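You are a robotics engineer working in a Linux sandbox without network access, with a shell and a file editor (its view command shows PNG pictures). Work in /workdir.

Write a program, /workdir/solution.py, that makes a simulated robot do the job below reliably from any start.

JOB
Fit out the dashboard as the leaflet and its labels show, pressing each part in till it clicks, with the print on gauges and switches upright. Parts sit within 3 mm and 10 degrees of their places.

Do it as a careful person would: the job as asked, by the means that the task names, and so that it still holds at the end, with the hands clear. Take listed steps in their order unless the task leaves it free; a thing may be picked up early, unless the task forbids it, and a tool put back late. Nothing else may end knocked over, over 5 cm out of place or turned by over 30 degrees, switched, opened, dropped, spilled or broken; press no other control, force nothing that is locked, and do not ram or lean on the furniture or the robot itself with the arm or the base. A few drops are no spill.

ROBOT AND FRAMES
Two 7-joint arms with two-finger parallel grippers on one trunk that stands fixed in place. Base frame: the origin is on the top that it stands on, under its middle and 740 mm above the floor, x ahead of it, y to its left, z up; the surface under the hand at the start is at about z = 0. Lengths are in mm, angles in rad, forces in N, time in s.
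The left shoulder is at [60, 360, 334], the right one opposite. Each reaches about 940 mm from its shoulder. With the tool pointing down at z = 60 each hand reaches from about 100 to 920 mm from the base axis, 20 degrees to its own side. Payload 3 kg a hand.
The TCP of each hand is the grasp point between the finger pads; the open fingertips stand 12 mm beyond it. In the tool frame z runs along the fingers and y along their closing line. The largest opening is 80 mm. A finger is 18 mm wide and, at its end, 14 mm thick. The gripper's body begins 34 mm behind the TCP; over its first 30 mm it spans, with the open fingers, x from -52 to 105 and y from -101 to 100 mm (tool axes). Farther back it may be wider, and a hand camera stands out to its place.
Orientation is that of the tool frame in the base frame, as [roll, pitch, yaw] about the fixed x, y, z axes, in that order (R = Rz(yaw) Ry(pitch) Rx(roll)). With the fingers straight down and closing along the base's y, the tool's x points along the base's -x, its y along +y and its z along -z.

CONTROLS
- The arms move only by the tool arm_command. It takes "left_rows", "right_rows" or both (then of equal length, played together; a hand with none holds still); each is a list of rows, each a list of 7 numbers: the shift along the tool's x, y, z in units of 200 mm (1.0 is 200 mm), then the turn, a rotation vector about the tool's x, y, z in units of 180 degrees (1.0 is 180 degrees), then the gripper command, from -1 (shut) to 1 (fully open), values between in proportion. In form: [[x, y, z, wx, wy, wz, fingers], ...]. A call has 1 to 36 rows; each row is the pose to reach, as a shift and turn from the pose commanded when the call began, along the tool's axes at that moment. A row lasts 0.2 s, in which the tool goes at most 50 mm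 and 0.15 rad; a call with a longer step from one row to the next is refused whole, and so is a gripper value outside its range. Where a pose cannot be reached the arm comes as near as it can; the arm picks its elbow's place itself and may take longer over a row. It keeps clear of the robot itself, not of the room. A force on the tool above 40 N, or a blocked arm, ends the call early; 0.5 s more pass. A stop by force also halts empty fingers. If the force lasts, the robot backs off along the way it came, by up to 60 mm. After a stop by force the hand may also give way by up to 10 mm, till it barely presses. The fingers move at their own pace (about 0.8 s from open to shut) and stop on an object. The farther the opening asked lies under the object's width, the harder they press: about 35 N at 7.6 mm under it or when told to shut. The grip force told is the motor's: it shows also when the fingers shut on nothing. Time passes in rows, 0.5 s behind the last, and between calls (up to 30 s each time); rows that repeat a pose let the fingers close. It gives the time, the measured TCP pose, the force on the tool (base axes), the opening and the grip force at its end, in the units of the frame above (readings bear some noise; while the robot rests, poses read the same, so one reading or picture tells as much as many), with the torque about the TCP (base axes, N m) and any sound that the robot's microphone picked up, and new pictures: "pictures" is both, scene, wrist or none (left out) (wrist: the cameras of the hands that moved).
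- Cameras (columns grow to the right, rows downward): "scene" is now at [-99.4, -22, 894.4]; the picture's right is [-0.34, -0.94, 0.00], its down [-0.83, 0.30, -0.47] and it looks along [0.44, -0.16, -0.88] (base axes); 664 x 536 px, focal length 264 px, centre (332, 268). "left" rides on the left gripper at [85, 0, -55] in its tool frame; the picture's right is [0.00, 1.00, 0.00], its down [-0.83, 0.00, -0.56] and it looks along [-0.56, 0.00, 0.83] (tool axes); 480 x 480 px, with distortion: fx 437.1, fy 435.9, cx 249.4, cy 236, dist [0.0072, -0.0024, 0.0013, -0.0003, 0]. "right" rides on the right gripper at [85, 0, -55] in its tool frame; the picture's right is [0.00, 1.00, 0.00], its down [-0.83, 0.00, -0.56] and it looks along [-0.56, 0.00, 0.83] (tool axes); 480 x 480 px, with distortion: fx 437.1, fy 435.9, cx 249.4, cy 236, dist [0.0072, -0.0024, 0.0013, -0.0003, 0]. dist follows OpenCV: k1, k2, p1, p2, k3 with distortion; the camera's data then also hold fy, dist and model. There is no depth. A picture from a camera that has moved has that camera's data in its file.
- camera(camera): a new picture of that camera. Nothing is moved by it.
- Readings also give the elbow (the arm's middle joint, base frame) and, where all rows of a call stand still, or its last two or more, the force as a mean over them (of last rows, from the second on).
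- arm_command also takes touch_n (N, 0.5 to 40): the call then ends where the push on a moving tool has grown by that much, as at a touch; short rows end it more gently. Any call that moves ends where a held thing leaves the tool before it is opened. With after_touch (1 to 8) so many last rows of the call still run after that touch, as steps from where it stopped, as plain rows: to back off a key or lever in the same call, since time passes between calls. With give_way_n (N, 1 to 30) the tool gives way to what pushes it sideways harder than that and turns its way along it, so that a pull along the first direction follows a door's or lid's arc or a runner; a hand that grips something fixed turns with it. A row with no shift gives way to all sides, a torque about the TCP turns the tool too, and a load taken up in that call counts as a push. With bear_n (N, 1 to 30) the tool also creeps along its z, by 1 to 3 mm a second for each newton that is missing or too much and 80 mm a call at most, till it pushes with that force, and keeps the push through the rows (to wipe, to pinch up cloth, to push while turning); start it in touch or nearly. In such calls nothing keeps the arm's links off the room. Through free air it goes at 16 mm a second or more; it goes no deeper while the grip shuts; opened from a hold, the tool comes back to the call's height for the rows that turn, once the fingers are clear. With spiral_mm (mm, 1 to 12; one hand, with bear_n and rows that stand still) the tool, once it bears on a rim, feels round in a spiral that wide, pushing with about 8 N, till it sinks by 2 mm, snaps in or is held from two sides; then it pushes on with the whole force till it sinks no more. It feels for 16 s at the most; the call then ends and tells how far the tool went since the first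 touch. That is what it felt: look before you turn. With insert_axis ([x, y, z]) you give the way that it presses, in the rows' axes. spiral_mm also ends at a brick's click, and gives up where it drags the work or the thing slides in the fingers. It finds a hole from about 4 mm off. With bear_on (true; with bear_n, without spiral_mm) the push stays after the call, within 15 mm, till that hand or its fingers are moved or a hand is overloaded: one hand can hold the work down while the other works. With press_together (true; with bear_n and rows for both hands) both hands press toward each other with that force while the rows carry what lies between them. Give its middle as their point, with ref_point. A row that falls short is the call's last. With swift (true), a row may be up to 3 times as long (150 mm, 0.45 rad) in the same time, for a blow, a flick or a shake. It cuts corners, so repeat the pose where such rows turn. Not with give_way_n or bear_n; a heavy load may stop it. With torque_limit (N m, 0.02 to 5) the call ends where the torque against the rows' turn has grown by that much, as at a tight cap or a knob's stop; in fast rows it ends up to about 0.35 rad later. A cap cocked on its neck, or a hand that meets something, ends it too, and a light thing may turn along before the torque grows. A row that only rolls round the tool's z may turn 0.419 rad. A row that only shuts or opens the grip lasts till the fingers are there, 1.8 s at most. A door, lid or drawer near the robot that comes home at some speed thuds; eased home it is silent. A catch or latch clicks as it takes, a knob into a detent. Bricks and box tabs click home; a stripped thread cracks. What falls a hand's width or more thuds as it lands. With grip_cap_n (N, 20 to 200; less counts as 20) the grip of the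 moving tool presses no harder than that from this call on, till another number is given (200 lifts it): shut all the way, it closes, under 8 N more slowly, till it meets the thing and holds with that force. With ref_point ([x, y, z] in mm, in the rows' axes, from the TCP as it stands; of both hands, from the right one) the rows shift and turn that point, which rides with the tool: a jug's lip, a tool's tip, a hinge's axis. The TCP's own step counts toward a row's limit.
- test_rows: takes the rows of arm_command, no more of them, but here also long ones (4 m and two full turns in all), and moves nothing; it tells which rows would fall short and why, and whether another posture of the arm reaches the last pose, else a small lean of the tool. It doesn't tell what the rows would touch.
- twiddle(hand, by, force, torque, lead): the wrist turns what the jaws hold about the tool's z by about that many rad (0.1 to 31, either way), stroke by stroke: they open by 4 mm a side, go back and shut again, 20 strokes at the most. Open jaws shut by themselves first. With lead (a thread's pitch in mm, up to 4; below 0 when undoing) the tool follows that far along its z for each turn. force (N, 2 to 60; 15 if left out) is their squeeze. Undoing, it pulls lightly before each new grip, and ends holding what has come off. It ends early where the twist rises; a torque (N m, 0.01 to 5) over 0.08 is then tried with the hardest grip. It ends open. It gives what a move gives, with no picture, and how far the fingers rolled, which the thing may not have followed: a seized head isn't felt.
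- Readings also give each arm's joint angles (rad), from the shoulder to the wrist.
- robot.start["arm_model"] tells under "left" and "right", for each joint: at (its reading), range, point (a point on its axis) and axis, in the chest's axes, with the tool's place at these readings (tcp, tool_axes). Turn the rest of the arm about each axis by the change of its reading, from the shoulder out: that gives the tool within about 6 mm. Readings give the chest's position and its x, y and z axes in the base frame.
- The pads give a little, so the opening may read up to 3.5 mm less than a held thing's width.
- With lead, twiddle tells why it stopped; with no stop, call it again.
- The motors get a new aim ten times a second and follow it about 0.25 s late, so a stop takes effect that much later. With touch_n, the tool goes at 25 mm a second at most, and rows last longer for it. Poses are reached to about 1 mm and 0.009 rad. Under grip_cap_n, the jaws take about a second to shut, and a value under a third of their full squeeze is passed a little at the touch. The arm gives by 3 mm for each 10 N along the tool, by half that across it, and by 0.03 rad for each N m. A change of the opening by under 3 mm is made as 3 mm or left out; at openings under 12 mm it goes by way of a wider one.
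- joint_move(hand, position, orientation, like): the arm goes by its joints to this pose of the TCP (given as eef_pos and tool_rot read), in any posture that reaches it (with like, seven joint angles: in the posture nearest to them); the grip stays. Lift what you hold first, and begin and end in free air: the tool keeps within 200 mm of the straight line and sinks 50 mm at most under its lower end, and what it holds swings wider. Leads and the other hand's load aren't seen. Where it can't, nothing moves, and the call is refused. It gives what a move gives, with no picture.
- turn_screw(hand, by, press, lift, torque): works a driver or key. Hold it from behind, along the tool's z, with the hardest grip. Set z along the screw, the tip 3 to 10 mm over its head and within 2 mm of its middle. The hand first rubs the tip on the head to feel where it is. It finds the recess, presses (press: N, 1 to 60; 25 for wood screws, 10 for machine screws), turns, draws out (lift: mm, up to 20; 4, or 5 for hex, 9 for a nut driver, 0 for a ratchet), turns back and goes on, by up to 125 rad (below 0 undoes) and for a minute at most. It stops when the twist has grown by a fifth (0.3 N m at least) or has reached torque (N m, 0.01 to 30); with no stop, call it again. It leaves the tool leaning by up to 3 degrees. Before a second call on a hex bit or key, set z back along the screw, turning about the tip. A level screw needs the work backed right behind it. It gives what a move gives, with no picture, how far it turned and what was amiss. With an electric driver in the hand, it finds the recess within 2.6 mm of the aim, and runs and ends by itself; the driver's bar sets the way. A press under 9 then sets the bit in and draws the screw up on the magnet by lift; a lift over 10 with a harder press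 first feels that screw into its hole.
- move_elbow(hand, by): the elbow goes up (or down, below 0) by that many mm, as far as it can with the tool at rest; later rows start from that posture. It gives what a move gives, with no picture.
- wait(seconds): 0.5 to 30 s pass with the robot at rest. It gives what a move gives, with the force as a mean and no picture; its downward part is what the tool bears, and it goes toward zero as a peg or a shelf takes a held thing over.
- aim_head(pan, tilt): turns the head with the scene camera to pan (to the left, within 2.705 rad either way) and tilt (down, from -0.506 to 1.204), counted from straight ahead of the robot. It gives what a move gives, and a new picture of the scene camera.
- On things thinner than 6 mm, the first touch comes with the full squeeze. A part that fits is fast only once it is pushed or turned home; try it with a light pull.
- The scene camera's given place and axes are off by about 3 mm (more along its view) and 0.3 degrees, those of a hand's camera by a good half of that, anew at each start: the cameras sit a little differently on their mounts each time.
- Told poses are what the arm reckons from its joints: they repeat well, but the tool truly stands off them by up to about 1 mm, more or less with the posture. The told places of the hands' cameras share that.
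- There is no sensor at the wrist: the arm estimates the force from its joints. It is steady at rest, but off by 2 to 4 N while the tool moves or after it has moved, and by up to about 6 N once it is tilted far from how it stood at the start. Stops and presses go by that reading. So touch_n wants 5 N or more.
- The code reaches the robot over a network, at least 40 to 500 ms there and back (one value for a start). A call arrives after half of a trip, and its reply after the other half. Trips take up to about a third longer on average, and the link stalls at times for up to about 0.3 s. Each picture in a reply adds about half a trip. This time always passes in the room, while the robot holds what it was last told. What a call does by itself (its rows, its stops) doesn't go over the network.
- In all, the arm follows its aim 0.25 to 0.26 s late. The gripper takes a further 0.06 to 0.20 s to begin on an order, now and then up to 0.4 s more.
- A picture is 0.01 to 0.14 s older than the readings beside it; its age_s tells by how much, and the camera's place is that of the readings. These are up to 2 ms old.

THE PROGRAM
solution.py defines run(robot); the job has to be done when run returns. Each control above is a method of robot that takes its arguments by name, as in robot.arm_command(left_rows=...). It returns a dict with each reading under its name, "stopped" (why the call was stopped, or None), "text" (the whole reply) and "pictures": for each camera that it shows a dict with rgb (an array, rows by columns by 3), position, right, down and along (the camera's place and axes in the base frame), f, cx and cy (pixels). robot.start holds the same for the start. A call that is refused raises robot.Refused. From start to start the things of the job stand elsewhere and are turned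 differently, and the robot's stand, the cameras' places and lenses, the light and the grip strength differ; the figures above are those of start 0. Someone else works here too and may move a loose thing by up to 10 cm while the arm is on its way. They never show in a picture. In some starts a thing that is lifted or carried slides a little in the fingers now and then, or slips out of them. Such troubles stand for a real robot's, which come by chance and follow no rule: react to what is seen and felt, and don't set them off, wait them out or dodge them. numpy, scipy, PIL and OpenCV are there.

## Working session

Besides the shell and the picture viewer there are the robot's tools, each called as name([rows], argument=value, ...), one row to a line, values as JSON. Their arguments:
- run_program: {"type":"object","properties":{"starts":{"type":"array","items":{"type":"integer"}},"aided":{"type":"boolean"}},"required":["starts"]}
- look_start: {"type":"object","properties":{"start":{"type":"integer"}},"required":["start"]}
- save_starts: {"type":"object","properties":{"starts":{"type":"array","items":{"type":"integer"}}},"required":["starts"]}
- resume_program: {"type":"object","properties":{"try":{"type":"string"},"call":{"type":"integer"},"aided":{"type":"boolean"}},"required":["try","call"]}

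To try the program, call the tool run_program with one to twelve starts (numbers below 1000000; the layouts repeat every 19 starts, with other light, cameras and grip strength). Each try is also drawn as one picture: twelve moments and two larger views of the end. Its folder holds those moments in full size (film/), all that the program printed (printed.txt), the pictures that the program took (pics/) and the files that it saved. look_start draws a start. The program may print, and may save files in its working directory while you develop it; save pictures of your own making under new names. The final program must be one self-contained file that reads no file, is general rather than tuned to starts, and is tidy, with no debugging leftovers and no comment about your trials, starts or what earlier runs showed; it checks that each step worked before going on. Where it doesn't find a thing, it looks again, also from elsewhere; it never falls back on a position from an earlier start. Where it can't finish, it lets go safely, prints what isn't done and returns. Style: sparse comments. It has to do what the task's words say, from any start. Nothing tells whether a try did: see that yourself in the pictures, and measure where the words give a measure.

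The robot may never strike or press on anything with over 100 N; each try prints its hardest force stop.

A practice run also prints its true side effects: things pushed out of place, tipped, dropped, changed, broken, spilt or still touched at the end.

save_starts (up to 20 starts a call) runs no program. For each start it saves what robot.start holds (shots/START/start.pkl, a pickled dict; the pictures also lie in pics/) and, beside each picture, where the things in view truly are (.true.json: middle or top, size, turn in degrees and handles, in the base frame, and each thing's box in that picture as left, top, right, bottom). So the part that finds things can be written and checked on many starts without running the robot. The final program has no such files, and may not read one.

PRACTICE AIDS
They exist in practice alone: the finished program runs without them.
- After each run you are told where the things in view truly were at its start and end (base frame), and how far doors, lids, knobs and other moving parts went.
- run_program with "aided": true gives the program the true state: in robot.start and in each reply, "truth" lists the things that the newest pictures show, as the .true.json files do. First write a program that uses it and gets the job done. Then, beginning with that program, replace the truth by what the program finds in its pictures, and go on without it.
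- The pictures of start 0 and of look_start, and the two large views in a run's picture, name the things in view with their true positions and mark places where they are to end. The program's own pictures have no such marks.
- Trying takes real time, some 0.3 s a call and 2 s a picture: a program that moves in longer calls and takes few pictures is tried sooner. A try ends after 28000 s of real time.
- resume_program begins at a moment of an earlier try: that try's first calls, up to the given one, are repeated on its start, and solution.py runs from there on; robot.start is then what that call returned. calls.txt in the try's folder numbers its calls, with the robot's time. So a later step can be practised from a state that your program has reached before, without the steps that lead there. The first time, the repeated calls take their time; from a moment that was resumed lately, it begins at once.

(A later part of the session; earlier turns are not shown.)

```bash
cd /workdir && ls -la . src runs && wc -l src/* && cat build.py && cat src/dev_head.py
```

```text
.:
total 308
drwxr-xr-x  8 agent agent  4096 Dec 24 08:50 .
drwxr-xr-x 22 root  root   4096 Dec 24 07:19 ..
-rw-r--r--  1 agent agent  1047 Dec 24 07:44 ba.pkl
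-rw-r--r--  1 agent agent   321 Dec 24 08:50 build.py
-rw-r--r--  1 agent agent  2053 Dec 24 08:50 dev.py
-rw-r--r--  1 agent agent   394 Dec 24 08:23 e.py
-rw-r--r--  1 agent agent 47895 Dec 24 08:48 found0.pkl
-rw-r--r--  1 agent agent 47895 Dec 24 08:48 found19.pkl
-rw-r--r--  1 agent agent   893 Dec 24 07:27 lib0.py
-rw-r--r--  1 agent agent   670 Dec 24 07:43 m1.py
-rw-r--r--  1 agent agent  4366 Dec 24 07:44 m2.py
-rw-r--r--  1 agent agent  1981 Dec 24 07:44 m3.py
-rw-r--r--  1 agent agent  1995 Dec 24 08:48 o1.txt
-rw-r--r--  1 agent agent  1995 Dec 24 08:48 o2.txt
drwxr-xr-x  2 agent agent  4096 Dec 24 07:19 pics
-rw-r--r--  1 agent agent 12434 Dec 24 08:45 pl.pkl
-rw-r--r--  1 agent agent  1295 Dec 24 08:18 pp.pkl
drwxr-xr-x 14 agent agent  4096 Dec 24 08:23 runs
-rw-r--r--  1 agent agent   537 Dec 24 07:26 sheet.py
drwxr-xr-x 40 agent agent  4096 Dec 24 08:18 shots
-rw-r--r--  1 agent agent 65448 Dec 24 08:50 solution.py
drwxr-xr-x  2 agent agent  4096 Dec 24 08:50 src
drwxr-xr-x  3 agent agent  4096 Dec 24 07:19 start0
-rw-r--r--  1 agent agent  1797 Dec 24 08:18 t1.py
-rw-r--r--  1 agent agent  1250 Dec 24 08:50 t10.py
-rw-r--r--  1 agent agent  1064 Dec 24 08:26 t2.py
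-rw-r--r--  1 agent agent   962 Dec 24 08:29 t3.py
-rw-r--r--  1 agent agent  1187 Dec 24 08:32 t4.py
-rw-r--r--  1 agent agent  1240 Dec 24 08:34 t5.py
-rw-r--r--  1 agent agent  5473 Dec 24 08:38 t6.py
-rw-r--r--  1 agent agent  1314 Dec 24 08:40 t7.py
-rw-r--r--  1 agent agent  1070 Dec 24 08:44 t8.py
-rw-r--r--  1 agent agent  2110 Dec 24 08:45 t9.py
drwxr-xr-x  2 agent agent  4096 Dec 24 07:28 v
-rw-r--r--  1 agent agent  2094 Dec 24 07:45 xbase.py

runs:
total 56
drwxr-xr-x 14 agent agent 4096 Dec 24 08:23 .
drwxr-xr-x  8 agent agent 4096 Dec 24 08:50 ..
drwxr-xr-x  3 agent agent 4096 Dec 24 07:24 002_start1
drwxr-xr-x  4 agent agent 4096 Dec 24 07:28 003_start0
drwxr-xr-x  4 agent agent 4096 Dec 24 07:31 004_start0
drwxr-xr-x  4 agent agent 4096 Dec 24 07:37 005_start0
drwxr-xr-x  4 agent agent 4096 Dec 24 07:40 006_start0
drwxr-xr-x  4 agent agent 4096 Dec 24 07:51 007_start0
drwxr-xr-x  4 agent agent 4096 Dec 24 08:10 008_start0
drwxr-xr-x  4 agent agent 4096 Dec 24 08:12 009_start0
drwxr-xr-x  4 agent agent 4096 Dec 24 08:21 011_start30
drwxr-xr-x  4 agent agent 4096 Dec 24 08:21 011_start4
drwxr-xr-x  4 agent agent 4096 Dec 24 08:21 011_start7
drwxr-xr-x  4 agent agent 4096 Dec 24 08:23 012_start7

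src:
total 84
drwxr-xr-x 2 agent agent  4096 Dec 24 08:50 .
drwxr-xr-x 8 agent agent  4096 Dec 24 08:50 ..
-rw-r--r-- 1 agent agent   566 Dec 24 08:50 dev_head.py
-rw-r--r-- 1 agent agent  7626 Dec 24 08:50 p1_kin.py
-rw-r--r-- 1 agent agent 11495 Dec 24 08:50 p2_body.py
-rw-r--r-- 1 agent agent  9359 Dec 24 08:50 p3_shapes.py
-rw-r--r-- 1 agent agent 10364 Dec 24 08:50 p4_picture.py
-rw-r--r-- 1 agent agent 10302 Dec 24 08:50 p5_world.py
-rw-r--r-- 1 agent agent 15736 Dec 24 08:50 p6_job.py
   13 src/dev_head.py
  181 src/p1_kin.py
  231 src/p2_body.py
  179 src/p3_shapes.py
  174 src/p4_picture.py
  198 src/p5_world.py
  311 src/p6_job.py
 1287 total
import sys,glob
src=''.join(open(f).read() for f in sorted(glob.glob('/workdir/src/p*.py')))
if 'final' in sys.argv:
    src=''.join(l for l in src.splitlines(True) if not l.rstrip().endswith('#dev'))
else: src+=open('/workdir/src/dev_head.py').read()
open('/workdir/solution.py','w').write(src); compile(src,'s','exec')


import pickle, time
np.set_printoptions(precision=1, suppress=True, linewidth=200)
_LOG, _KEPT, _T0 = [], [], time.time()
def log(text):
    _LOG.append(text)
    with open("log.txt", "a") as f: f.write(text + "\n")
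def show(T): return np.round([*T[:3, 3], np.degrees(yaw_of(T))], 1)
def keep(*items):
    _KEPT.append(tuple({k: v for k, v in vars(i).items() if k != "tones"} if isinstance(i, Picture) else i for i in items))
def finish():
    pickle.dump(_KEPT, open("kept.pkl", "wb")); print("real %.0f s, cpu %.0f s" % (time.time() - _T0, time.process_time()))
```

```bash
cd /workdir && cat src/p1_kin.py src/p2_body.py
```

```text
"""Fits out the dashboard: gauges, switches, fuses, fuse cover, outlet, stop button and cap.

Lengths are in mm, angles in rad. A pose is a 4 x 4 matrix in the base frame. The frame of a part
has its origin in the middle of its foot, z up and y toward the top of its print.
"""
import copy
import itertools
from dataclasses import dataclass

import cv2
import numpy as np
from scipy.optimize import linear_sum_assignment
from scipy.spatial.transform import Rotation

HANDS = ("left", "right")
OTHER = {"left": "right", "right": "left"}
UP = np.array([0.0, 0.0, 1.0])
inv = np.linalg.inv
norm = np.linalg.norm


class Trouble(Exception):
    """A step did not work."""


# ---------------------------------------------------------------- poses

def pose(position=(0, 0, 0), turn=(0, 0, 0)):
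    T = np.eye(4)
    T[:3, :3] = Rotation.from_rotvec(turn).as_matrix()
    T[:3, 3] = position
    return T


def flat(x, y, z=0.0, yaw=0.0):
    return pose((x, y, z), (0, 0, yaw))


def raised(T, height):
    return flat(0, 0, height) @ T


def carry(T, points):
    return np.asarray(points, float) @ T[:3, :3].T + T[:3, 3]


def yaw_of(T):
    return np.arctan2(T[1, 0], T[0, 0])


def turn_of(T):
    return Rotation.from_matrix(T[:3, :3]).as_rotvec()


def wrap(angle):
    return (angle + np.pi) % (2 * np.pi) - np.pi


def tool_down(position, heading, lean=0.0):
    """Tool pose whose camera looks toward heading; a lean above 0 steepens its view."""
    return flat(*position, heading) @ pose(turn=(0, np.pi + lean, 0))


# ---------------------------------------------------------------- arm model

def spin(axis, angles):
    K = np.cross(np.eye(3), axis)
    angles = np.asarray(angles)[..., None, None]
    return np.eye(3) + np.sin(angles) * K + (1 - np.cos(angles)) * (K @ K)


def angle_about(axis, a, b):
    return np.arctan2(np.cross(a, b) @ axis, np.sum(a * b, -1) - (a @ axis) * (b @ axis))


def two_turns(first, second, a, b, sign):
    """Angles about two square axes with spin(first) @ spin(second) @ a = b; nan where none."""
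    s, t = b @ first, a @ second
    rest = np.sum(b * b, -1) - s * s - t * t
    out = sign * np.sqrt(np.where(rest >= 0, rest, np.nan))
    mid = s[:, None] * first + t[:, None] * second + out[:, None] * np.cross(first, second)
    return angle_about(first, mid, b), angle_about(second, a, mid)


def turned(R, v):
    return (R @ v[..., None])[..., 0]


PALM_BALLS = ([(0, y, -66, 33) for y in (-68, -34, 0, 34, 68)]
              + [(85, 0, -62, 28), (55, 0, -85, 24), (-33, 0, -58, 23)])
WRIST_BALLS = [(0, 0, -125, 45), (0, 0, -170, 45), (0, 0, -215, 48), (0, 0, -258, 44)]
MAST_BALLS = np.array([(0, 0, 20, 52), (0, 0, 62, 38)]
                      + [(x, y, 95, 14) for x in range(-100, 61, 20) for y in (-14, 14)]
                      + [(18 - 0.19 * z, 0, z, 36) for z in range(140, 900, 45)], float)


def gaps(centres, radii, balls):
    """Least distance from each set of balls to other balls."""
    square = (np.sum(centres ** 2, -1)[..., None] + np.sum(balls[..., None, :, :3] ** 2, -1)
              - 2 * centres @ balls[..., :3].swapaxes(-1, -2))
    return (np.sqrt(abs(square)) - radii[:, None] - balls[..., None, :, 3]).min((-1, -2))


class Arm:
    """Kinematics of one arm, and its shape as balls."""

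    def __init__(self, model, chest):
        self.at = np.array(model["at"])
        self.low, self.high = np.array(model["range"]).T
        self.axis = np.array(model["axis"])
        self.axis /= norm(self.axis, axis=1, keepdims=True)
        self.point = np.array(model["point"]) + chest
        self.tool = pose(np.array(model["tcp"]) + chest,
                         Rotation.from_matrix(np.array(model["tool_axes"]).T).as_rotvec())
        a, p = self.axis, self.point
        self.shoulder, elbow, wrist = p[1], p[3], p[4]
        back = a[4] * np.sign(a[4] @ (elbow - wrist))
        side = np.sign(a[0][2])
        balls = [(0, (*p[0][:2], z), r) for z, r in ((20, 80), (80, 72), (140, 60), (200, 60))]
        balls += [(0, p[0] * (1, 1, 0) + (-80, 0, 50), 75)]
        balls += [(1, p[1] + s * a[1], 62) for s in (-65, 0, 65)]
        balls += [(1, p[1] - 70 * UP - 35 * side * a[1], 60)]
        balls += [(2, p[1] + s * (p[2] - p[1]), 62) for s in (0.3, 0.5, 0.7, 0.9)]
        balls += [(3, elbow + s * a[3], 60) for s in (-55, 0, 55)]
        balls += [(4, wrist + s * back, 60) for s in (340, 280, 225)]
        balls += [(5, wrist + s * back + 78 * side * a[5], r) for s, r in ((190, 38), (140, 34), (90, 34))]
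        balls += [(5, wrist + 75 * side * a[5], 52), (6, wrist, 52)]
        balls += [(7, carry(self.tool, b[:3]), b[3]) for b in PALM_BALLS + WRIST_BALLS]
        self.link, self.centre, self.radius = (np.array(c) for c in zip(*balls))

    def links(self, Q):
        R, t = [np.tile(np.eye(3), (len(Q), 1, 1))], [np.zeros((len(Q), 3))]
        for j in range(7):
            S = spin(self.axis[j], Q[:, j] - self.at[j])
            t.append(t[-1] + turned(R[-1], self.point[j] - S @ self.point[j]))
            R.append(R[-1] @ S)
        return np.stack(R, 1), np.stack(t, 1)

    def shape(self, Q):
        """Ball centres and tool poses of these postures."""
        R, t = self.links(np.atleast_2d(Q))
        T = np.tile(np.eye(4), (len(R), 1, 1))
        T[:, :3, :3], T[:, :3, 3] = R[:, 7], t[:, 7]
        return turned(R[:, self.link], self.centre) + t[:, self.link], T @ self.tool

    def balls(self, q):
        return np.column_stack([self.shape(q)[0][0], self.radius])

    def own_room(self, centres):
        """Room to spare between the arm and itself or the camera mast."""
        link, radius = self.link, self.radius
        balls = np.concatenate([centres, np.tile(radius[:, None], (len(centres), 1, 1))], 2)
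        palm = np.flatnonzero(link == 7)[:len(PALM_BALLS)]
        pairs = ((link >= 5, link <= 1, 28), (link == 7, link == 2, 28), (palm, np.isin(link, (4, 5)), 5))
        found = [gaps(centres[:, a], radius[a], balls[:, b]) - margin for a, b, margin in pairs]
        return np.min(found + [gaps(centres[:, link > 1], radius[link > 1], MAST_BALLS) - 3], 0)

    def postures(self, T):
        """The postures that reach a tool pose, swept over the last joint."""
        a, p, shoulder = self.axis, self.point, self.shoulder
        last = np.tile(np.arange(self.low[6], self.high[6], 0.03) - self.at[6], 4)
        wrist_side, shoulder_side = np.repeat([[1, 1, -1, -1], [1, -1, 1, -1]], len(last) // 4, 1)
        G = T @ inv(self.tool)
        undo = spin(a[6], -last)
        R6 = G[:3, :3] @ undo
        reach = shoulder - carry(G, p[6] + undo @ (p[4] - p[6]))
        upper, fore = (v - (v @ a[3]) * a[3] for v in (shoulder - p[3], p[4] - p[3]))
        cos = (upper @ upper + fore @ fore - np.sum(reach ** 2, 1)) / (2 * norm(upper) * norm(fore))
        elbow = angle_about(a[3], fore, upper) - np.arccos(np.where(abs(cos) <= 1, cos, np.nan))
        seen = spin(a[3], -elbow) @ (shoulder - p[3]) + p[3] - p[4]
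        fifth, sixth = two_turns(a[4], a[5], turned(R6.swapaxes(1, 2), reach), seen, wrist_side)
        R3 = R6 @ spin(a[5], -sixth) @ spin(a[4], -fifth) @ spin(a[3], -elbow)
        first, second = two_turns(a[0], a[1], np.tile(a[2], (len(last), 1)), R3 @ a[2], shoulder_side)
        rest = spin(a[1], -second) @ spin(a[0], -first) @ R3
        third = angle_about(a[2], a[3], rest @ a[3])
        Q = np.column_stack([first, second, third, elbow, fifth, sixth, last]) + self.at
        Q = self.low + (Q - self.low) % (2 * np.pi)
        return Q[(Q <= self.high).all(1)]

    def slack(self, Q):
        return np.minimum(Q - self.low, self.high - Q).min(-1)


# ---------------------------------------------------------------- obstacles and motion

def box(T, size, centre=(0, 0, 0)):
    return inv(T @ pose(centre)), np.array(size) / 2


def box_gaps(centres, radii, boxes):
    """Least distance from each set of balls to the boxes."""
    least = np.full(centres.shape[:-2], np.inf)
    for back, half in boxes:
        d = abs(carry(back, centres)) - half
        d = norm(np.maximum(d, 0), axis=-1) + np.minimum(d.max(-1), 0)
        least = np.minimum(least, (d - radii).min(-1))
    return least


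def finger_balls(opening):
    one = np.array([(x, 7, z, 7) for x in (-3, 3) for z in (5, -4)] + [(0, 12, -15, 10), (0, 17, -27, 11)], float)
    one[:, 1] += opening / 2
    return np.vstack([one, one * (1, -1, 1, 1)])


def tool_balls(opening):
    """The fingers and the underside of the hand, more finely than the arm's balls."""
    under = ([(x, y, -46, 12) for x in (-14, 14) for y in range(-90, 91, 20)]
             + [(x, y, -50, 12) for x in (-40, 76, 94) for y in (-10, 10)])
    return np.vstack([finger_balls(opening), under])


class Body:
    """The robot: its readings, and moves that keep clear of the room."""

    def __init__(self, robot):
        self.robot = robot
        self.readings = dict(robot.start)
        chest = np.array(self.readings["chest position"])
        self.arm = {h: Arm(self.readings["arm_model"][h], chest) for h in HANDS}
        self.opening = {h: self.readings[h + "_opening"] for h in HANDS}
        self.load = {h: np.zeros((0, 4)) for h in HANDS}
        self.clicks = 0
        self.walls, self.tall, self.low = [], [], []
        self.random = np.random.default_rng(0)

    def call(self, name, **arguments):
        reply = getattr(self.robot, name)(**arguments)
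        before = {h: self.joints(h) for h in HANDS}  #dev
        self.readings.update(reply)
        for h in HANDS:  #dev
            if name == "arm_command" and norm(self.joints(h) - before[h]) > 0.5: log(f"    drift {h} {(self.joints(h) - before[h]).round(2).tolist()}")  #dev
            if name == "joint_move" and h == arguments["hand"] and norm(self.joints(h) - arguments["like"]) > 0.1: log(f"    unlike {h} {(self.joints(h) - arguments['like']).round(2).tolist()}")  #dev
        for line in reply["text"].splitlines():  #dev
            if line.startswith("heard") and line != "heard: snap" or "left the tool" in line or "passed its limit" in line or "block" in line: log("    ! " + name + " " + line[:150])  #dev
        heard = " ".join(line for line in reply["text"].splitlines() if line.startswith("heard"))
        self.clicks += "snap" in heard or "click" in heard
        return reply.get("stopped") or ""

    def tool(self, hand):
        turn = Rotation.from_euler("xyz", self.readings[hand + "_tool_rot"]).as_rotvec()
        return pose(self.readings[hand + "_eef_pos"], turn)

    def joints(self, hand):
        return np.array(self.readings[hand + "_joint angles"])

    def width(self, hand):
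        return self.readings[hand + "_opening"]

    def balls(self, hand):
        return self.arm[hand].balls(self.joints(hand))

    def rows(self, hand, target, step):
        change = inv(self.tool(hand)) @ target
        shift, turn = change[:3, 3], turn_of(change)
        count = min(int(max(norm(shift) / step, norm(turn) / 0.1)) + 1, 33)
        fingers = float(np.clip(self.opening[hand] / 40 - 1, -1, 1))
        return [[*(shift * k / count / 200).tolist(), *(turn * k / count / np.pi).tolist(), fingers]
                for k in range(1, count + 1)]

    def slide(self, hand, target, step=25.0, **options):
        """A short straight move; gives why it stopped, if it did."""
        return self.call("arm_command", **{hand + "_rows": self.rows(hand, target, step)}, **options)

    def can_slide(self, hand, target):
        reply = self.robot.test_rows(**{hand + "_rows": self.rows(hand, target, 25.0)})
        return "fall short" not in reply["text"]

    def stay(self, hand, count=1, **options):
        rows = self.rows(hand, self.tool(hand), 1.0) * count
        return self.call("arm_command", **{hand + "_rows": rows}, **options)

    def grip(self, hand, opening):
        self.opening[hand] = opening
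        self.stay(hand, 2)

    def room(self, hand, Q, other, moving=False):
        """Room to spare at these postures; a moving arm keeps well above the low things too."""
        arm = self.arm[hand]
        centres, T = arm.shape(Q)
        free, radius = centres[:, arm.link > 1], arm.radius[arm.link > 1]
        found = [arm.own_room(centres), gaps(free, radius, other) - 30,
                 box_gaps(free, radius, self.walls) - 50, box_gaps(free, radius, self.tall) - 10 - 12 * moving,
                 (free[..., 2] - radius).min(1) - 8]
        if moving:
            tips = np.vstack([finger_balls(self.opening[hand])[[0, 6]] + (0, 0, 0, 8), self.load[hand]])
            free = np.concatenate([free, tips[:, :3] @ T[:, :3, :3].swapaxes(1, 2) + T[:, None, :3, 3]], 1)
            radius = np.concatenate([radius, tips[:, 3]])
            found += [box_gaps(free, radius, self.tall + self.low) - 15,
                      gaps(free, radius, np.vstack([other, MAST_BALLS])) - 5, -300 * T[:, 2, 2] - 60]
        return np.min(found, 0)

    def fixed_balls(self, hand):
        """What stays in place of an arm however it turns."""
        arm = self.arm[hand]
        return np.vstack([self.balls(hand)[arm.link == 0], (*arm.shoulder, 62)])

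    def reach(self, hand, poses):
        """Cost and postures of the best way to run through nearby tool poses; None if there is none."""
        arm, other = self.arm[hand], self.fixed_balls(OTHER[hand])
        ways, cost = None, 0
        for T in reversed(poses):
            Q = arm.postures(T)
            Q = Q[(arm.slack(Q) > 0.08) & (Q[:, 3] > 0.62)]
            if ways is not None and len(Q):
                step = norm(ways[0][:, None] - Q, axis=2)
                Q, cost = Q[step.argmin(1)], cost + np.where(step.min(1) < 0.9, 0, np.inf)
            if not len(Q):
                return None
            spare = self.room(hand, Q, other)
            strain = (0.5 * Q[:, 2] ** 2 + 0.5 * Q[:, 4] ** 2 + 2 * np.exp(-arm.slack(Q) / 0.15)
                      + 2 * np.exp((0.62 - Q[:, 3]) / 0.2) + 2 * np.exp(-abs(spare) / 12))
            cost = cost + np.where(spare > 0, strain / len(poses), np.inf)
            keep = np.isfinite(cost)
            if not keep.any():
                return None
            ways, cost = [W[keep] for W in [Q] + (ways or [])], cost[keep]
        best = cost.argmin()
        return cost[best], np.array([W[best] for W in ways])

    def route(self, hand, goal):
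        """Postures from here to the goal with free straight runs of the joints between them."""
        arm, start, other = self.arm[hand], self.joints(hand), self.balls(OTHER[hand])
        tight = np.minimum(self.room(hand, np.array([start, goal]), other, True) - 4, 0)

        def free(a, b):
            Q = np.linspace(a, b, int(norm(b - a) / 0.04) + 2)
            away = np.array([norm(Q - start, axis=1), norm(Q - goal, axis=1)])
            allowed = (tight[:, None] * np.clip(1.5 - away / 0.5, 0, 1)).min(0)
            return (self.room(hand, Q, other, True) >= allowed).all()

        if free(start, goal):
            return [goal]
        trees = [[[start]], [[goal]]]
        for attempt in range(1500):
            mine, theirs = trees[attempt % 2], trees[1 - attempt % 2]
            aim = start + self.random.random() * (goal - start) + self.random.normal(0, 0.25 + attempt / 600, 7)
            aim = np.clip(aim, arm.low + 0.08, arm.high - 0.08)
            near = min(mine, key=lambda way: norm(way[-1] - aim))
            aim = near[-1] + (aim - near[-1]) * min(1, 0.8 / norm(aim - near[-1]))
            if not free(near[-1], aim):
                continue
            mine.append(near + [aim])
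            facing = min(theirs, key=lambda way: norm(way[-1] - aim))
            if free(aim, facing[-1]):
                way = (mine[-1] + facing[::-1])[::-1 if attempt % 2 else 1]
                short = [0]
                while short[-1] < len(way) - 1:
                    here = short[-1]
                    short.append(next(k for k in range(len(way) - 1, here, -1)
                                      if k == here + 1 or free(way[here], way[k])))
                return [way[k] for k in short[1:]]
        raise Trouble(f"no free way for the {hand} arm")

    def swing(self, hand, goal):
        """Runs the joints to a posture, in pieces over which the tool goes nearly straight."""
        arm, start = self.arm[hand], self.joints(hand)
        T = arm.shape(np.linspace(start, goal, 11))[1]
        path = T[:, :3, 3]
        bow = norm(path - np.linspace(path[0], path[-1], 11), axis=1).max()
        if bow > 90 or path[:, 2].min() < min(path[0, 2], path[-1, 2]) - 25:
            self.swing(hand, (start + goal) / 2)
            return self.swing(hand, goal)
        turn = Rotation.from_matrix(T[-1, :3, :3]).as_euler("xyz")
        try:
            stopped = self.call("joint_move", hand=hand, position=path[-1].tolist(),
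                                orientation=turn.tolist(), like=goal.tolist())
        except self.robot.Refused as refusal:
            raise Trouble(f"the {hand} arm refused a move: {refusal}") from None
        if stopped:
            raise Trouble(f"the {hand} arm stopped: {stopped}")

    def travel(self, hand, goal):
        if norm(goal - self.joints(hand)) > 0.02:
            for q in self.route(hand, goal):
                self.swing(hand, q)

    def rests(self, hand):
        """Folded postures all round the arm's own foot."""
        found = []
        for heading, (far, high) in itertools.product(np.arange(-3, 3.01, 0.2), ((330, 330), (330, 480))):
            where = self.arm[hand].shoulder[:2] + far * np.array([np.cos(heading), np.sin(heading)])
            Q = self.arm[hand].postures(tool_down((*where, high), heading))
            if len(Q):
                found.append(Q[(Q[:, 2] ** 2 + Q[:, 4] ** 2).argmin()])
        Q = np.array(found)
        return Q[(abs(Q[:, [2, 4]]).max(1) < 0.3) & (self.arm[hand].slack(Q) > 0.08)]

    def make_way(self, hand, balls, margin=70.0):
        """Folds an arm away from the given balls, unless it is as well where it is."""
        arm, here = self.arm[hand], self.joints(hand)
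        Q = self.rests(hand)
        Q = np.vstack([here, Q[self.room(hand, Q, self.balls(OTHER[hand]), True) > 10]])
        centres = arm.shape(Q)[0][:, arm.link > 0]
        gap = (norm(centres[:, :, None] - balls[:, :3], axis=3) - arm.radius[arm.link > 0, None]).min(1) - balls[:, 3]
        cost = (np.maximum(margin - gap, 0) ** 2).sum(1) ** 0.5 + 3 * norm(Q - here, axis=1)
        cost[1:] += 5
        for k in cost.argsort()[:4]:
            try:
                return self.travel(hand, Q[k])
            except Trouble:
                continue

    def approach(self, hand, postures):
        """Clears the other arm from these postures and goes to the first of them."""
        arm = self.arm[hand]
        passing = np.vstack([postures, np.linspace(self.joints(hand), postures[0], 5)[1:-1]])
        balls = np.vstack([arm.balls(q)[arm.link > 1] for q in passing])
        if gaps(balls[:, :3], balls[:, 3], self.balls(OTHER[hand])) < 60:
            self.make_way(hand, self.balls(OTHER[hand]), 50)
            self.make_way(OTHER[hand], balls)
        self.travel(hand, postures[0])
```

```bash
cd /workdir && cat src/p3_shapes.py src/p4_picture.py
```

```text
# ---------------------------------------------------------------- shapes

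COLOURS = dict(bench=(110, 128, 110), black=(36, 36, 35), hollow=(18, 18, 18), dark=(56, 56, 56),
               slate=(90, 96, 100), grey=(132, 134, 135), steel=(150, 151, 143), glass=(106, 122, 114),
               white=(230, 230, 220), paper=(190, 188, 175), red=(190, 52, 46), orange=(225, 120, 45),
               yellow=(210, 180, 45), green=(50, 135, 70), blue=(55, 95, 175), purple=(115, 60, 140),
               tan=(190, 155, 100), wood=(145, 110, 70))


def tone(rgb):
    """Lightness and two tints, all 0 for the bench."""
    level = np.log((np.asarray(rgb, np.float32) + 20) / np.add(COLOURS["bench"], 20, dtype=np.float32))
    return level @ np.array([[1 / 6, 1, 0], [1 / 6, -1, -1], [1 / 6, 0, 1]], np.float32)


def circle(radius, x=0.0, y=0.0):
    angles = np.arange(32) * np.pi / 16
    return np.column_stack([x + radius * np.cos(angles), y + radius * np.sin(angles)])


def oblong(width, length, x=0.0, y=0.0, yaw=0.0):
    corners = np.array([(-1, -1, 0), (1, -1, 0), (1, 1, 0), (-1, 1, 0)]) * (width / 2, length / 2, 0)
    return carry(flat(x, y, 0, yaw), corners)[:, :2]


class Solid:
    """A convex prism, or a hole of that form; its top may have another outline and a slope."""

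    def __init__(self, outline, low, high, colour, top=None, slope=0.0, hole=False):
        top = outline if top is None else top
        self.foot = np.column_stack([outline, np.full(len(outline), low)])
        self.head = np.column_stack([top, high + slope * top[:, 1]])
        along = np.roll(self.foot, -1, 0) - self.foot
        self.normal = np.vstack([np.cross(along, self.head - self.foot), -UP, (0, -slope, 1)])
        self.normal /= norm(self.normal, axis=1, keepdims=True)
        self.offset = np.sum(self.normal * np.vstack([self.foot, self.foot[0], self.head[0]]), 1)
        self.colours = [colour] * len(outline) + ["hollow" if hole else colour, colour]
        self.corners = np.vstack([self.foot, self.head])
        self.middle = self.corners.mean(0)
        self.radius = norm(self.corners - self.middle, axis=1).max()
        self.hole = hole

    def placed(self, T):
        new = copy.copy(self)
        new.foot, new.head, new.corners, new.middle = (carry(T, p) for p in (self.foot, self.head, self.corners, self.middle))
        new.normal = self.normal @ T[:3, :3].T
        new.offset = self.offset + new.normal @ T[:3, 3]
        return new

    def edges(self, spacing):
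        """Points on the edges, each with its direction and its two faces."""
        n = len(self.foot)
        for k in range(n):
            after = (k + 1) % n
            for a, b, faces in ((self.foot[k], self.foot[after], (k, n)),
                                (self.head[k], self.head[after], (k, n if self.hole else n + 1)),
                                (self.foot[after], self.head[after], (k, after))):
                count = round(norm(b - a) / spacing + 0.25)
                for share in (np.arange(count) + 0.5) / max(count, 1):
                    yield a + share * (b - a), (b - a) / norm(b - a), faces

    def gap(self, points):
        outside = points @ self.normal.T - self.offset
        side, end = outside[:, :-2].max(1), outside[:, -2:].max(1)
        return np.where((side > 0) & (end > 0), np.hypot(side, end), np.maximum(side, end))

    def meet(self, origin, rays):
        """Depth and face at which rays of unit length meet it."""
        slant = rays @ self.normal.T
        depth = (self.offset - self.normal @ origin) / np.where(slant == 0, 1e-9, slant)
        enter, leave = np.where(slant < 0, depth, -np.inf), np.where(slant < 0, np.inf, depth)
        near, face = enter.max(1), enter.argmax(1)
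        met = (near < leave.min(1)) & (near > 0)
        if self.hole:
            met, face = met & (face == len(self.normal) - 1), leave.argmin(1)
        return np.where(met, near, np.inf), face


class Shape:
    """Coloured solids in one frame."""

    def __init__(self, solids, spacing=2.5):
        self.solids = solids
        self.first = np.cumsum([0] + [len(s.normal) for s in solids])
        self.tones = tone([COLOURS[c] for s in solids for c in s.colours])
        self.normals = np.vstack([-s.normal if s.hole else s.normal for s in solids])
        self.corners = np.vstack([s.corners for s in solids if not s.hole])
        low, high = self.corners.min(0), self.corners.max(0)
        self.middle, self.size = (low + high) / 2, high - low
        self.radius = norm(self.corners - self.middle, axis=1).max()
        edges = [(point, way, np.add(faces, first)) for s, first in zip(solids, self.first)
                 for point, way, faces in s.edges(spacing)]
        self.points, self.ways, self.sides = (np.array(c) for c in zip(*edges))


def joined(things, spacing=2.5):
    return Shape([solid.placed(T) for shape, T in things for solid in shape.solids], spacing)


def render(things, origin, rays):
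    """What rays meet among (shape, pose) pairs: the thing's number or -1, the face and the tone."""
    depth, tones = np.full(len(rays), np.inf), np.zeros((len(rays), 3), np.float32)
    which, face = np.full(len(rays), -1), np.zeros(len(rays), int)
    for number, (shape, T) in enumerate(things):
        start, ways = carry(inv(T), origin), rays @ T[:3, :3]
        shaded = shape.tones + np.outer(0.25 * (shape.normals @ T[2, :3] - 1), (1, 0, 0))
        for solid, first in zip(shape.solids, shape.first):
            to = solid.middle - start
            near = np.flatnonzero(to @ to - (ways @ to) ** 2 < solid.radius ** 2)
            if len(near):
                far, met = solid.meet(start, ways[near])
                front = far < depth[near]
                near, met = near[front], met[front] + first
                depth[near], which[near], face[near], tones[near] = far[front], number, met, shaded[met]
    return which, face, tones


def clearance(balls, things):
    """Least distance from the balls to the (shape, pose) pairs."""
    least = np.inf
    for shape, T in things:
        centres = carry(inv(T), balls[:, :3])
        if (norm(centres - shape.middle, axis=1) - balls[:, 3]).min() < shape.radius + 30:
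            least = min(least, *((s.gap(centres) - balls[:, 3]).min() for s in shape.solids if not s.hole))
    return least


def finger_outlines(opening):
    """Corners of convex pieces that cover the fingers, in the tool frame."""
    tip = [(x, y, z) for x in (-9.5, 9.5) for y, z in ((0, -13), (0, 12.5), (16, 12.5), (20, -13))]
    root = [(x, y, z) for x in (-12, 12) for y, z in ((4, -10), (20, -10), (4, -40), (70, -40))]
    return [(np.array(piece) + (0, opening / 2, 0)) * (1, side, 1) for piece in (tip, root) for side in (-1, 1)]


def gauge(colour):
    return Shape([Solid(circle(25.7), 0, 31, "steel"), Solid(circle(29), 31, 37.5, "glass"),
                  Solid(circle(29), 37.5, 39.8, "steel", circle(27)), Solid(circle(25.2), 39.8, 40, colour),
                  Solid(oblong(1.4, 16, -8.8, 0.8, 0.95), 40, 40.2, "orange")])


def switch(colour):
    return Shape([Solid(oblong(19.4, 35.4), 0, 22.5, "black"), Solid(oblong(24.4, 47), 22.5, 25.3, "black"),
                  Solid(oblong(22.3, 42.3), 25.3, 34.4, colour, slope=0.1),
                  Solid(oblong(12.5, 5.5, 0, 12.1), 34.4, 34.5, "black", slope=0.1)])


def fuse(colour):
    return Shape([Solid(oblong(14.5, 0.8), 0, 6.3, "steel"), Solid(oblong(17.3, 3.6), 6.3, 16.8, colour),
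                  Solid(oblong(19, 5), 16.8, 18.7, colour)], 1.2)


def label(colour, width, length):
    return Shape([Solid(oblong(width, length), 0.4, 0.5, colour)])


SWITCH_COLOURS = dict(NAV="green", ANCHOR="white", BILGE="blue", HORN="red", DECK="yellow", PUMP="orange")
FUSE_COLOURS = {"5 A": "tan", "3 A": "purple", "10 A": "red", "15 A": "blue", "20 A": "yellow", "30 A": "green"}
COLUMNS = -120 + 39.0 * np.arange(6)
PANEL_TOP = 46.0
PANEL = Shape(
    [Solid(oblong(300, 216), -5, 0, "slate"), Solid(oblong(300, 216), -PANEL_TOP, -5, "wood"),
     Solid(oblong(224, 18, -22.5, -78), 0, 9, "dark")]
    + [Solid(circle(r, u, v), -5, 0.01, "slate", hole=True)
       for u, v, r in ((-100, 66, 26.1), (-27, 66, 26.1), (46, 66, 26.1), (115, 68, 14.15), (121, -8, 11.25))]
    + [Solid(oblong(21.6, 37.3, u, -8), -5, 0.01, "slate", hole=True) for u in COLUMNS]
    + [Solid(oblong(15.9, 3.4, u, -78), 2, 9.01, "black", hole=True) for u in COLUMNS], 4)
STAND = Shape([Solid(oblong(222, 44), 0, 3.2, "black"), Solid(oblong(222, 44), 3.2, 15.7, "wood")])
STAND_SLOTS = [flat(x, 0, 9.4) for x in range(-90, 91, 36)]
LEAFLET = Shape([Solid(oblong(420, 4), 0, 265, "white", oblong(420, 4, 0, 135))], 8)
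COVER = Shape([Solid(oblong(231, 25), 0, 25.8, "glass")]
              + [Solid(oblong(25, 25, x), 25.8, 26, "red") for x in (-103, 103)])
OUTLET = Shape([Solid(circle(13.1), 0, 5.4, "glass"), Solid(circle(13.3), 5.4, 35.6, "black"),
                Solid(circle(17.9), 35.6, 43.6, "black"), Solid(circle(10.4), 20, 43.61, "hollow", hole=True)])
STOP = Shape([Solid(circle(10.7), 0, 26, "black"), Solid(circle(15.4), 26, 33.9, "yellow"),
              Solid(circle(12), 33.9, 40.9, "red"), Solid(circle(12), 40.9, 44, "red", circle(8))])
CAP = Shape([Solid(circle(9), 0, 8, "grey"), Solid(circle(15.9), 8, 16.7, "grey"),
             Solid(circle(15.9), 16.7, 18.2, "grey", circle(14.9))])


# ---------------------------------------------------------------- pictures

SHADOW = 0.22  # a step in lightness at an outline that shade alone can undo


def bench_colour(rgb):
    """The colour of the green bench in a picture, as a list that is empty where little of it shows."""
    pixels = rgb[::3, ::3].reshape(-1, 3).astype(float)
    green = np.log(pixels + 1) @ (-0.5, 1, -0.5)
    bench = (green > 0.09) & (green < 0.28) & (pixels[:, 1] > 50)
    return [np.median(pixels[bench], 0)] if bench.mean() > 0.08 else []


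class Picture:
    """A picture with its camera, and the fitting of shapes to it."""

    def __init__(self, data, bench):
        self.origin = np.array(data["position"], float)
        self.axes = Rotation.from_matrix([data["right"], data["down"], data["along"]]).as_matrix()
        self.focal = np.array([data["f"], data.get("fy", data["f"])])
        self.centre = np.array([data["cx"], data["cy"]])
        self.lens = np.array(data.get("dist", np.zeros(5)), float)
        self.tones = tone(cv2.GaussianBlur((data["rgb"] / bench * COLOURS["bench"]).astype(np.float32), (0, 0), 0.6))
        self.clear = np.ones(data["rgb"].shape[:2], np.uint8)
        self.clear[[0, 1, -2, -1]] = self.clear[:, [0, 1, -2, -1]] = 0

    def hide(self, corners):
        cv2.fillConvexPoly(self.clear, cv2.convexHull(self.project(corners).astype(np.int32)), 0)

    def hide_balls(self, balls):
        for ball in balls[(balls[:, :3] - self.origin) @ self.axes[2] > 1.5 * balls[:, 3]]:
            across = np.linalg.svd(self.rays(ball[:3]))[2][1:]
            self.hide(ball[:3] + circle(ball[3]) @ across)

    def project(self, points):
        seen = (points - self.origin) @ self.axes.T
        x, y = (np.clip(seen[..., k] / np.maximum(seen[..., 2], 1), -2, 2) for k in (0, 1))
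        k1, k2, p1, p2, k3 = self.lens
        square = x * x + y * y
        gain = 1 + square * (k1 + square * (k2 + square * k3)) + 2 * (p1 * y + p2 * x)
        return np.stack([x * gain + p2 * square, y * gain + p1 * square], -1) * self.focal + self.centre

    def rays(self, points):
        rays = points.reshape(-1, 3) - self.origin
        return rays / norm(rays, axis=1, keepdims=True)

    def sample(self, pixels):
        return cv2.remap(self.tones, pixels.astype(np.float32), None, cv2.INTER_LINEAR, borderMode=cv2.BORDER_REPLICATE)

    def shows(self, points):
        x, y = np.moveaxis(np.clip(np.rint(self.project(points)), 0, np.array(self.clear.shape[::-1]) - 1).astype(int), -1, 0)
        return self.clear[y, x] > 0

    def colours(self, patches, names):
        """Shares out the named colours among patches of points, each to the one it suits best."""
        seen = np.array([np.median(self.sample(self.project(patch)[None])[0], 0) for patch in patches])
        cost = norm((seen[:, None] - tone([COLOURS[name] for name in names])) * (0.7, 1, 1), axis=2)
        return {names[k]: patch for patch, k in zip(*linear_sum_assignment(cost ** 2))}

    def level(self, centre, cells, step):
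        """A level grid round a point, and the picture's tones on it with the shade on the bench evened out."""
        ticks = step * np.arange(-cells, cells + 1)
        grid = np.stack(np.meshgrid(ticks, ticks, [0]), -1)[:, :, 0] + centre
        tones, shown = self.sample(self.project(grid)), self.shows(grid)
        bare = (shown & (norm(tones[..., 1:], axis=2) < 0.07) & (abs(tones[..., 0]) < 0.3)).astype(np.float32)
        shade, weight = (cv2.GaussianBlur(a, (0, 0), 15 / step) for a in (tones[..., 0] * bare, bare))
        tones[..., 0] -= shade / (weight + 0.02)
        return grid, tones * shown[..., None], shown.astype(np.float32)

    def match(self, shape, rest, centre, radius, yaws):
        """Likeness (1 at best), yaw and place of the shape, lying as rest, for each cell within radius of centre."""
        corners = carry(rest, shape.corners)
        middle, top = carry(rest, shape.middle), corners[:, 2].max()
        centre = np.array([*centre[:2], top])
        step = max(np.sort(shape.size)[1] / 36, shape.radius / 60, norm(centre - self.origin) / self.focal[0] / 1.5, radius / 160)
        margin, wide = int(max(5, np.sort(shape.size)[1] / 8) / step) + 1, int(radius / step)
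        slant = norm((centre - self.origin)[:2]) / (self.origin[2] - top)
        half = int((norm((corners - middle)[:, :2], axis=1).max() + min(slant, 1.5) * np.ptp(corners[:, 2])) / step) + margin
        grid, tones, shown = self.level(centre, half + wide, step)
        energy = np.sum(tones ** 2, -1)
        rays = self.rays(grid[wide:wide + 2 * half + 1, wide:wide + 2 * half + 1])
        brush = cv2.getStructuringElement(cv2.MORPH_ELLIPSE, (2 * margin + 1,) * 2)
        likeness = []
        for yaw in yaws:
            which, _, sprite = render([(shape, flat(*centre[:2], 0, yaw) @ flat(*-middle[:2]) @ rest)], self.origin, rays)
            mask = cv2.dilate((which >= 0).reshape(2 * half + 1, -1).astype(np.float32), brush)
            sprite = cv2.GaussianBlur(sprite.reshape(*mask.shape, 3), (0, 0), 0.9)
            common, there, own = (cv2.matchTemplate(a, b, cv2.TM_CCORR) for a, b in (
                (tones, sprite), (energy, mask), (0.2 + 0.8 * shown, np.sum(sprite ** 2, -1))))
            likeness.append(2 * common / (there + own + 1e-3))
        return np.max(likeness, 0), yaws[np.argmax(likeness, 0)], grid[half:-half, half:-half, :2]

    def search(self, shape, rest, centre, radius, yaws, allowed=None, count=3):
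        """The likeliest poses of a shape that lies as rest near centre, as (likeness, pose), best first."""
        likeness, _, places = self.match(shape, rest, centre, radius, yaws)
        if allowed:
            likeness[~allowed(places)] = -1
        middle, found = carry(rest, shape.middle), []
        for _ in range(count):
            cell = np.unravel_index(likeness.argmax(), likeness.shape)
            if likeness[cell] < 0.25:
                break
            near, yaw, place = self.match(shape, rest, places[cell], 8 + 0.05 * norm(places[cell] - centre[:2]), yaws)
            best = np.unravel_index(near.argmax(), near.shape)
            found.append((near[best], flat(*place[best], 0, yaw[best]) @ flat(*-middle[:2]) @ rest))
            likeness[norm(places - places[cell], axis=2) < max(20, shape.radius / 2)] = -1
        return sorted(found, key=lambda pair: -pair[0])

    def edges(self, shape, T, others):
        """The shape's visible edge points, their pixels, the direction across and the change of tone there."""
        points = carry(T, shape.points)
        keep = np.flatnonzero(self.shows(points))
        points, pixels = points[keep], self.project(points[keep])
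        sight = self.rays(points)
        aside = np.cross(sight, shape.ways[keep] @ T[:3, :3].T)
        aside *= norm(points - self.origin, axis=1, keepdims=True) / (norm(aside, axis=1, keepdims=True) + 1e-9)
        across = self.project(points + 1e-3 * aside) - pixels
        across /= norm(across, axis=1, keepdims=True) + 1e-9
        things = [(shape, T), *others]
        own, inner, tones = False, True, []
        for side in (-1, 1):
            which, face, _ = render(things, self.origin, self.rays(points + side * 0.3 / self.focal[0] * aside))
            own = own | ((which == 0) & (face[:, None] == shape.sides[keep]).any(1))
            which, _, seen = render(things, self.origin, self.rays(points + side * 1.5 / self.focal[0] * aside))
            inner = inner & (which == 0)
            tones.append(seen)
        change = tones[1] - tones[0]
        change[:, 0] -= np.clip(change[:, 0], -SHADOW, SHADOW) * ~inner
        good = own & (norm(change, axis=1) > 0.12)
        return shape.points[keep][good], pixels[good], across[good], change[good]

    def fit(self, shape, T, spread, others=(), frame=None):
        """Moves a shape till its edges lie on the picture's; gives the pose and the share of edges found.

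        spread tells how unsure T is, as a shift and a turn in frame."""
        frame = flat(*carry(T, shape.middle)) if frame is None else frame

        def moved(d):
            return frame @ pose(*np.split(d * spread, 2)) @ inv(frame) @ T

        d, random, found = np.zeros(6), np.random.default_rng(0), 0.0
        for wide in (1.2, 0.4, 0.12, 0, 0):
            points, pixels, across, change = self.edges(shape, moved(d), others)
            if len(points) < 12:
                return T, 0.0
            slopes = np.column_stack([np.sum((self.project(carry(moved(d + e), points)) - pixels) * across, 1) / 0.01
                                      for e in 0.01 * np.eye(6)])
            sway = wide * np.median(norm(slopes, axis=1))
            reach = int(min(4 * sway, 90)) + 4
            steps = np.arange(-reach, reach + 1)
            contrast = norm(change, axis=1, keepdims=True)
            line = self.sample(pixels[:, None] + steps[:, None] * across[:, None])
            rise = np.sum(np.gradient(line, axis=1) * change[:, None], 2) / contrast ** 2
            weight = np.minimum(contrast[:, 0], 0.4) / np.minimum(contrast, 0.4).sum()
            each = np.arange(len(points))
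            if wide:
                merit = cv2.dilate(np.clip(5 * rise - 0.2, 0, 1), np.ones((1, 1 + 2 * int(sway / 6))))
                merit = cv2.GaussianBlur(merit, (0, 1), 0.6 + sway / 8)
                merit[:, [0, -1]] = 0
                trials = wide * random.normal(size=(3000, 6)) * random.uniform(0.2, 1.2, (3000, 1))
                hits = merit[each, np.clip(np.rint(trials @ slopes.T).astype(int) + reach, 0, 2 * reach)]
                d = d + trials[(hits @ weight - 0.004 * np.sum((d + trials) ** 2, 1)).argmax()]
                continue
            peak = (rise * np.exp(-steps ** 2 / 12))[:, 1:-1].argmax(1) + 1
            before, at, after = (rise[each, peak + k] for k in (-1, 0, 1))
            off = steps[peak] + np.clip((after - before) / np.maximum(4 * at - 2 * (before + after), 1e-6), -1, 1)
            weight, shift = weight * np.clip(10 * at - 0.3, 0, 1), np.zeros(6)
            for _ in range(6):
                trust = 40 * weight / (1 + (off - slopes @ shift) ** 2)
                shift = np.linalg.solve(slopes.T @ (trust[:, None] * slopes) + np.eye(6), slopes.T @ (trust * off) - d)
            d, found = d + shift, weight @ (abs(off - slopes @ shift) < 1.5)
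        return moved(d), found
```

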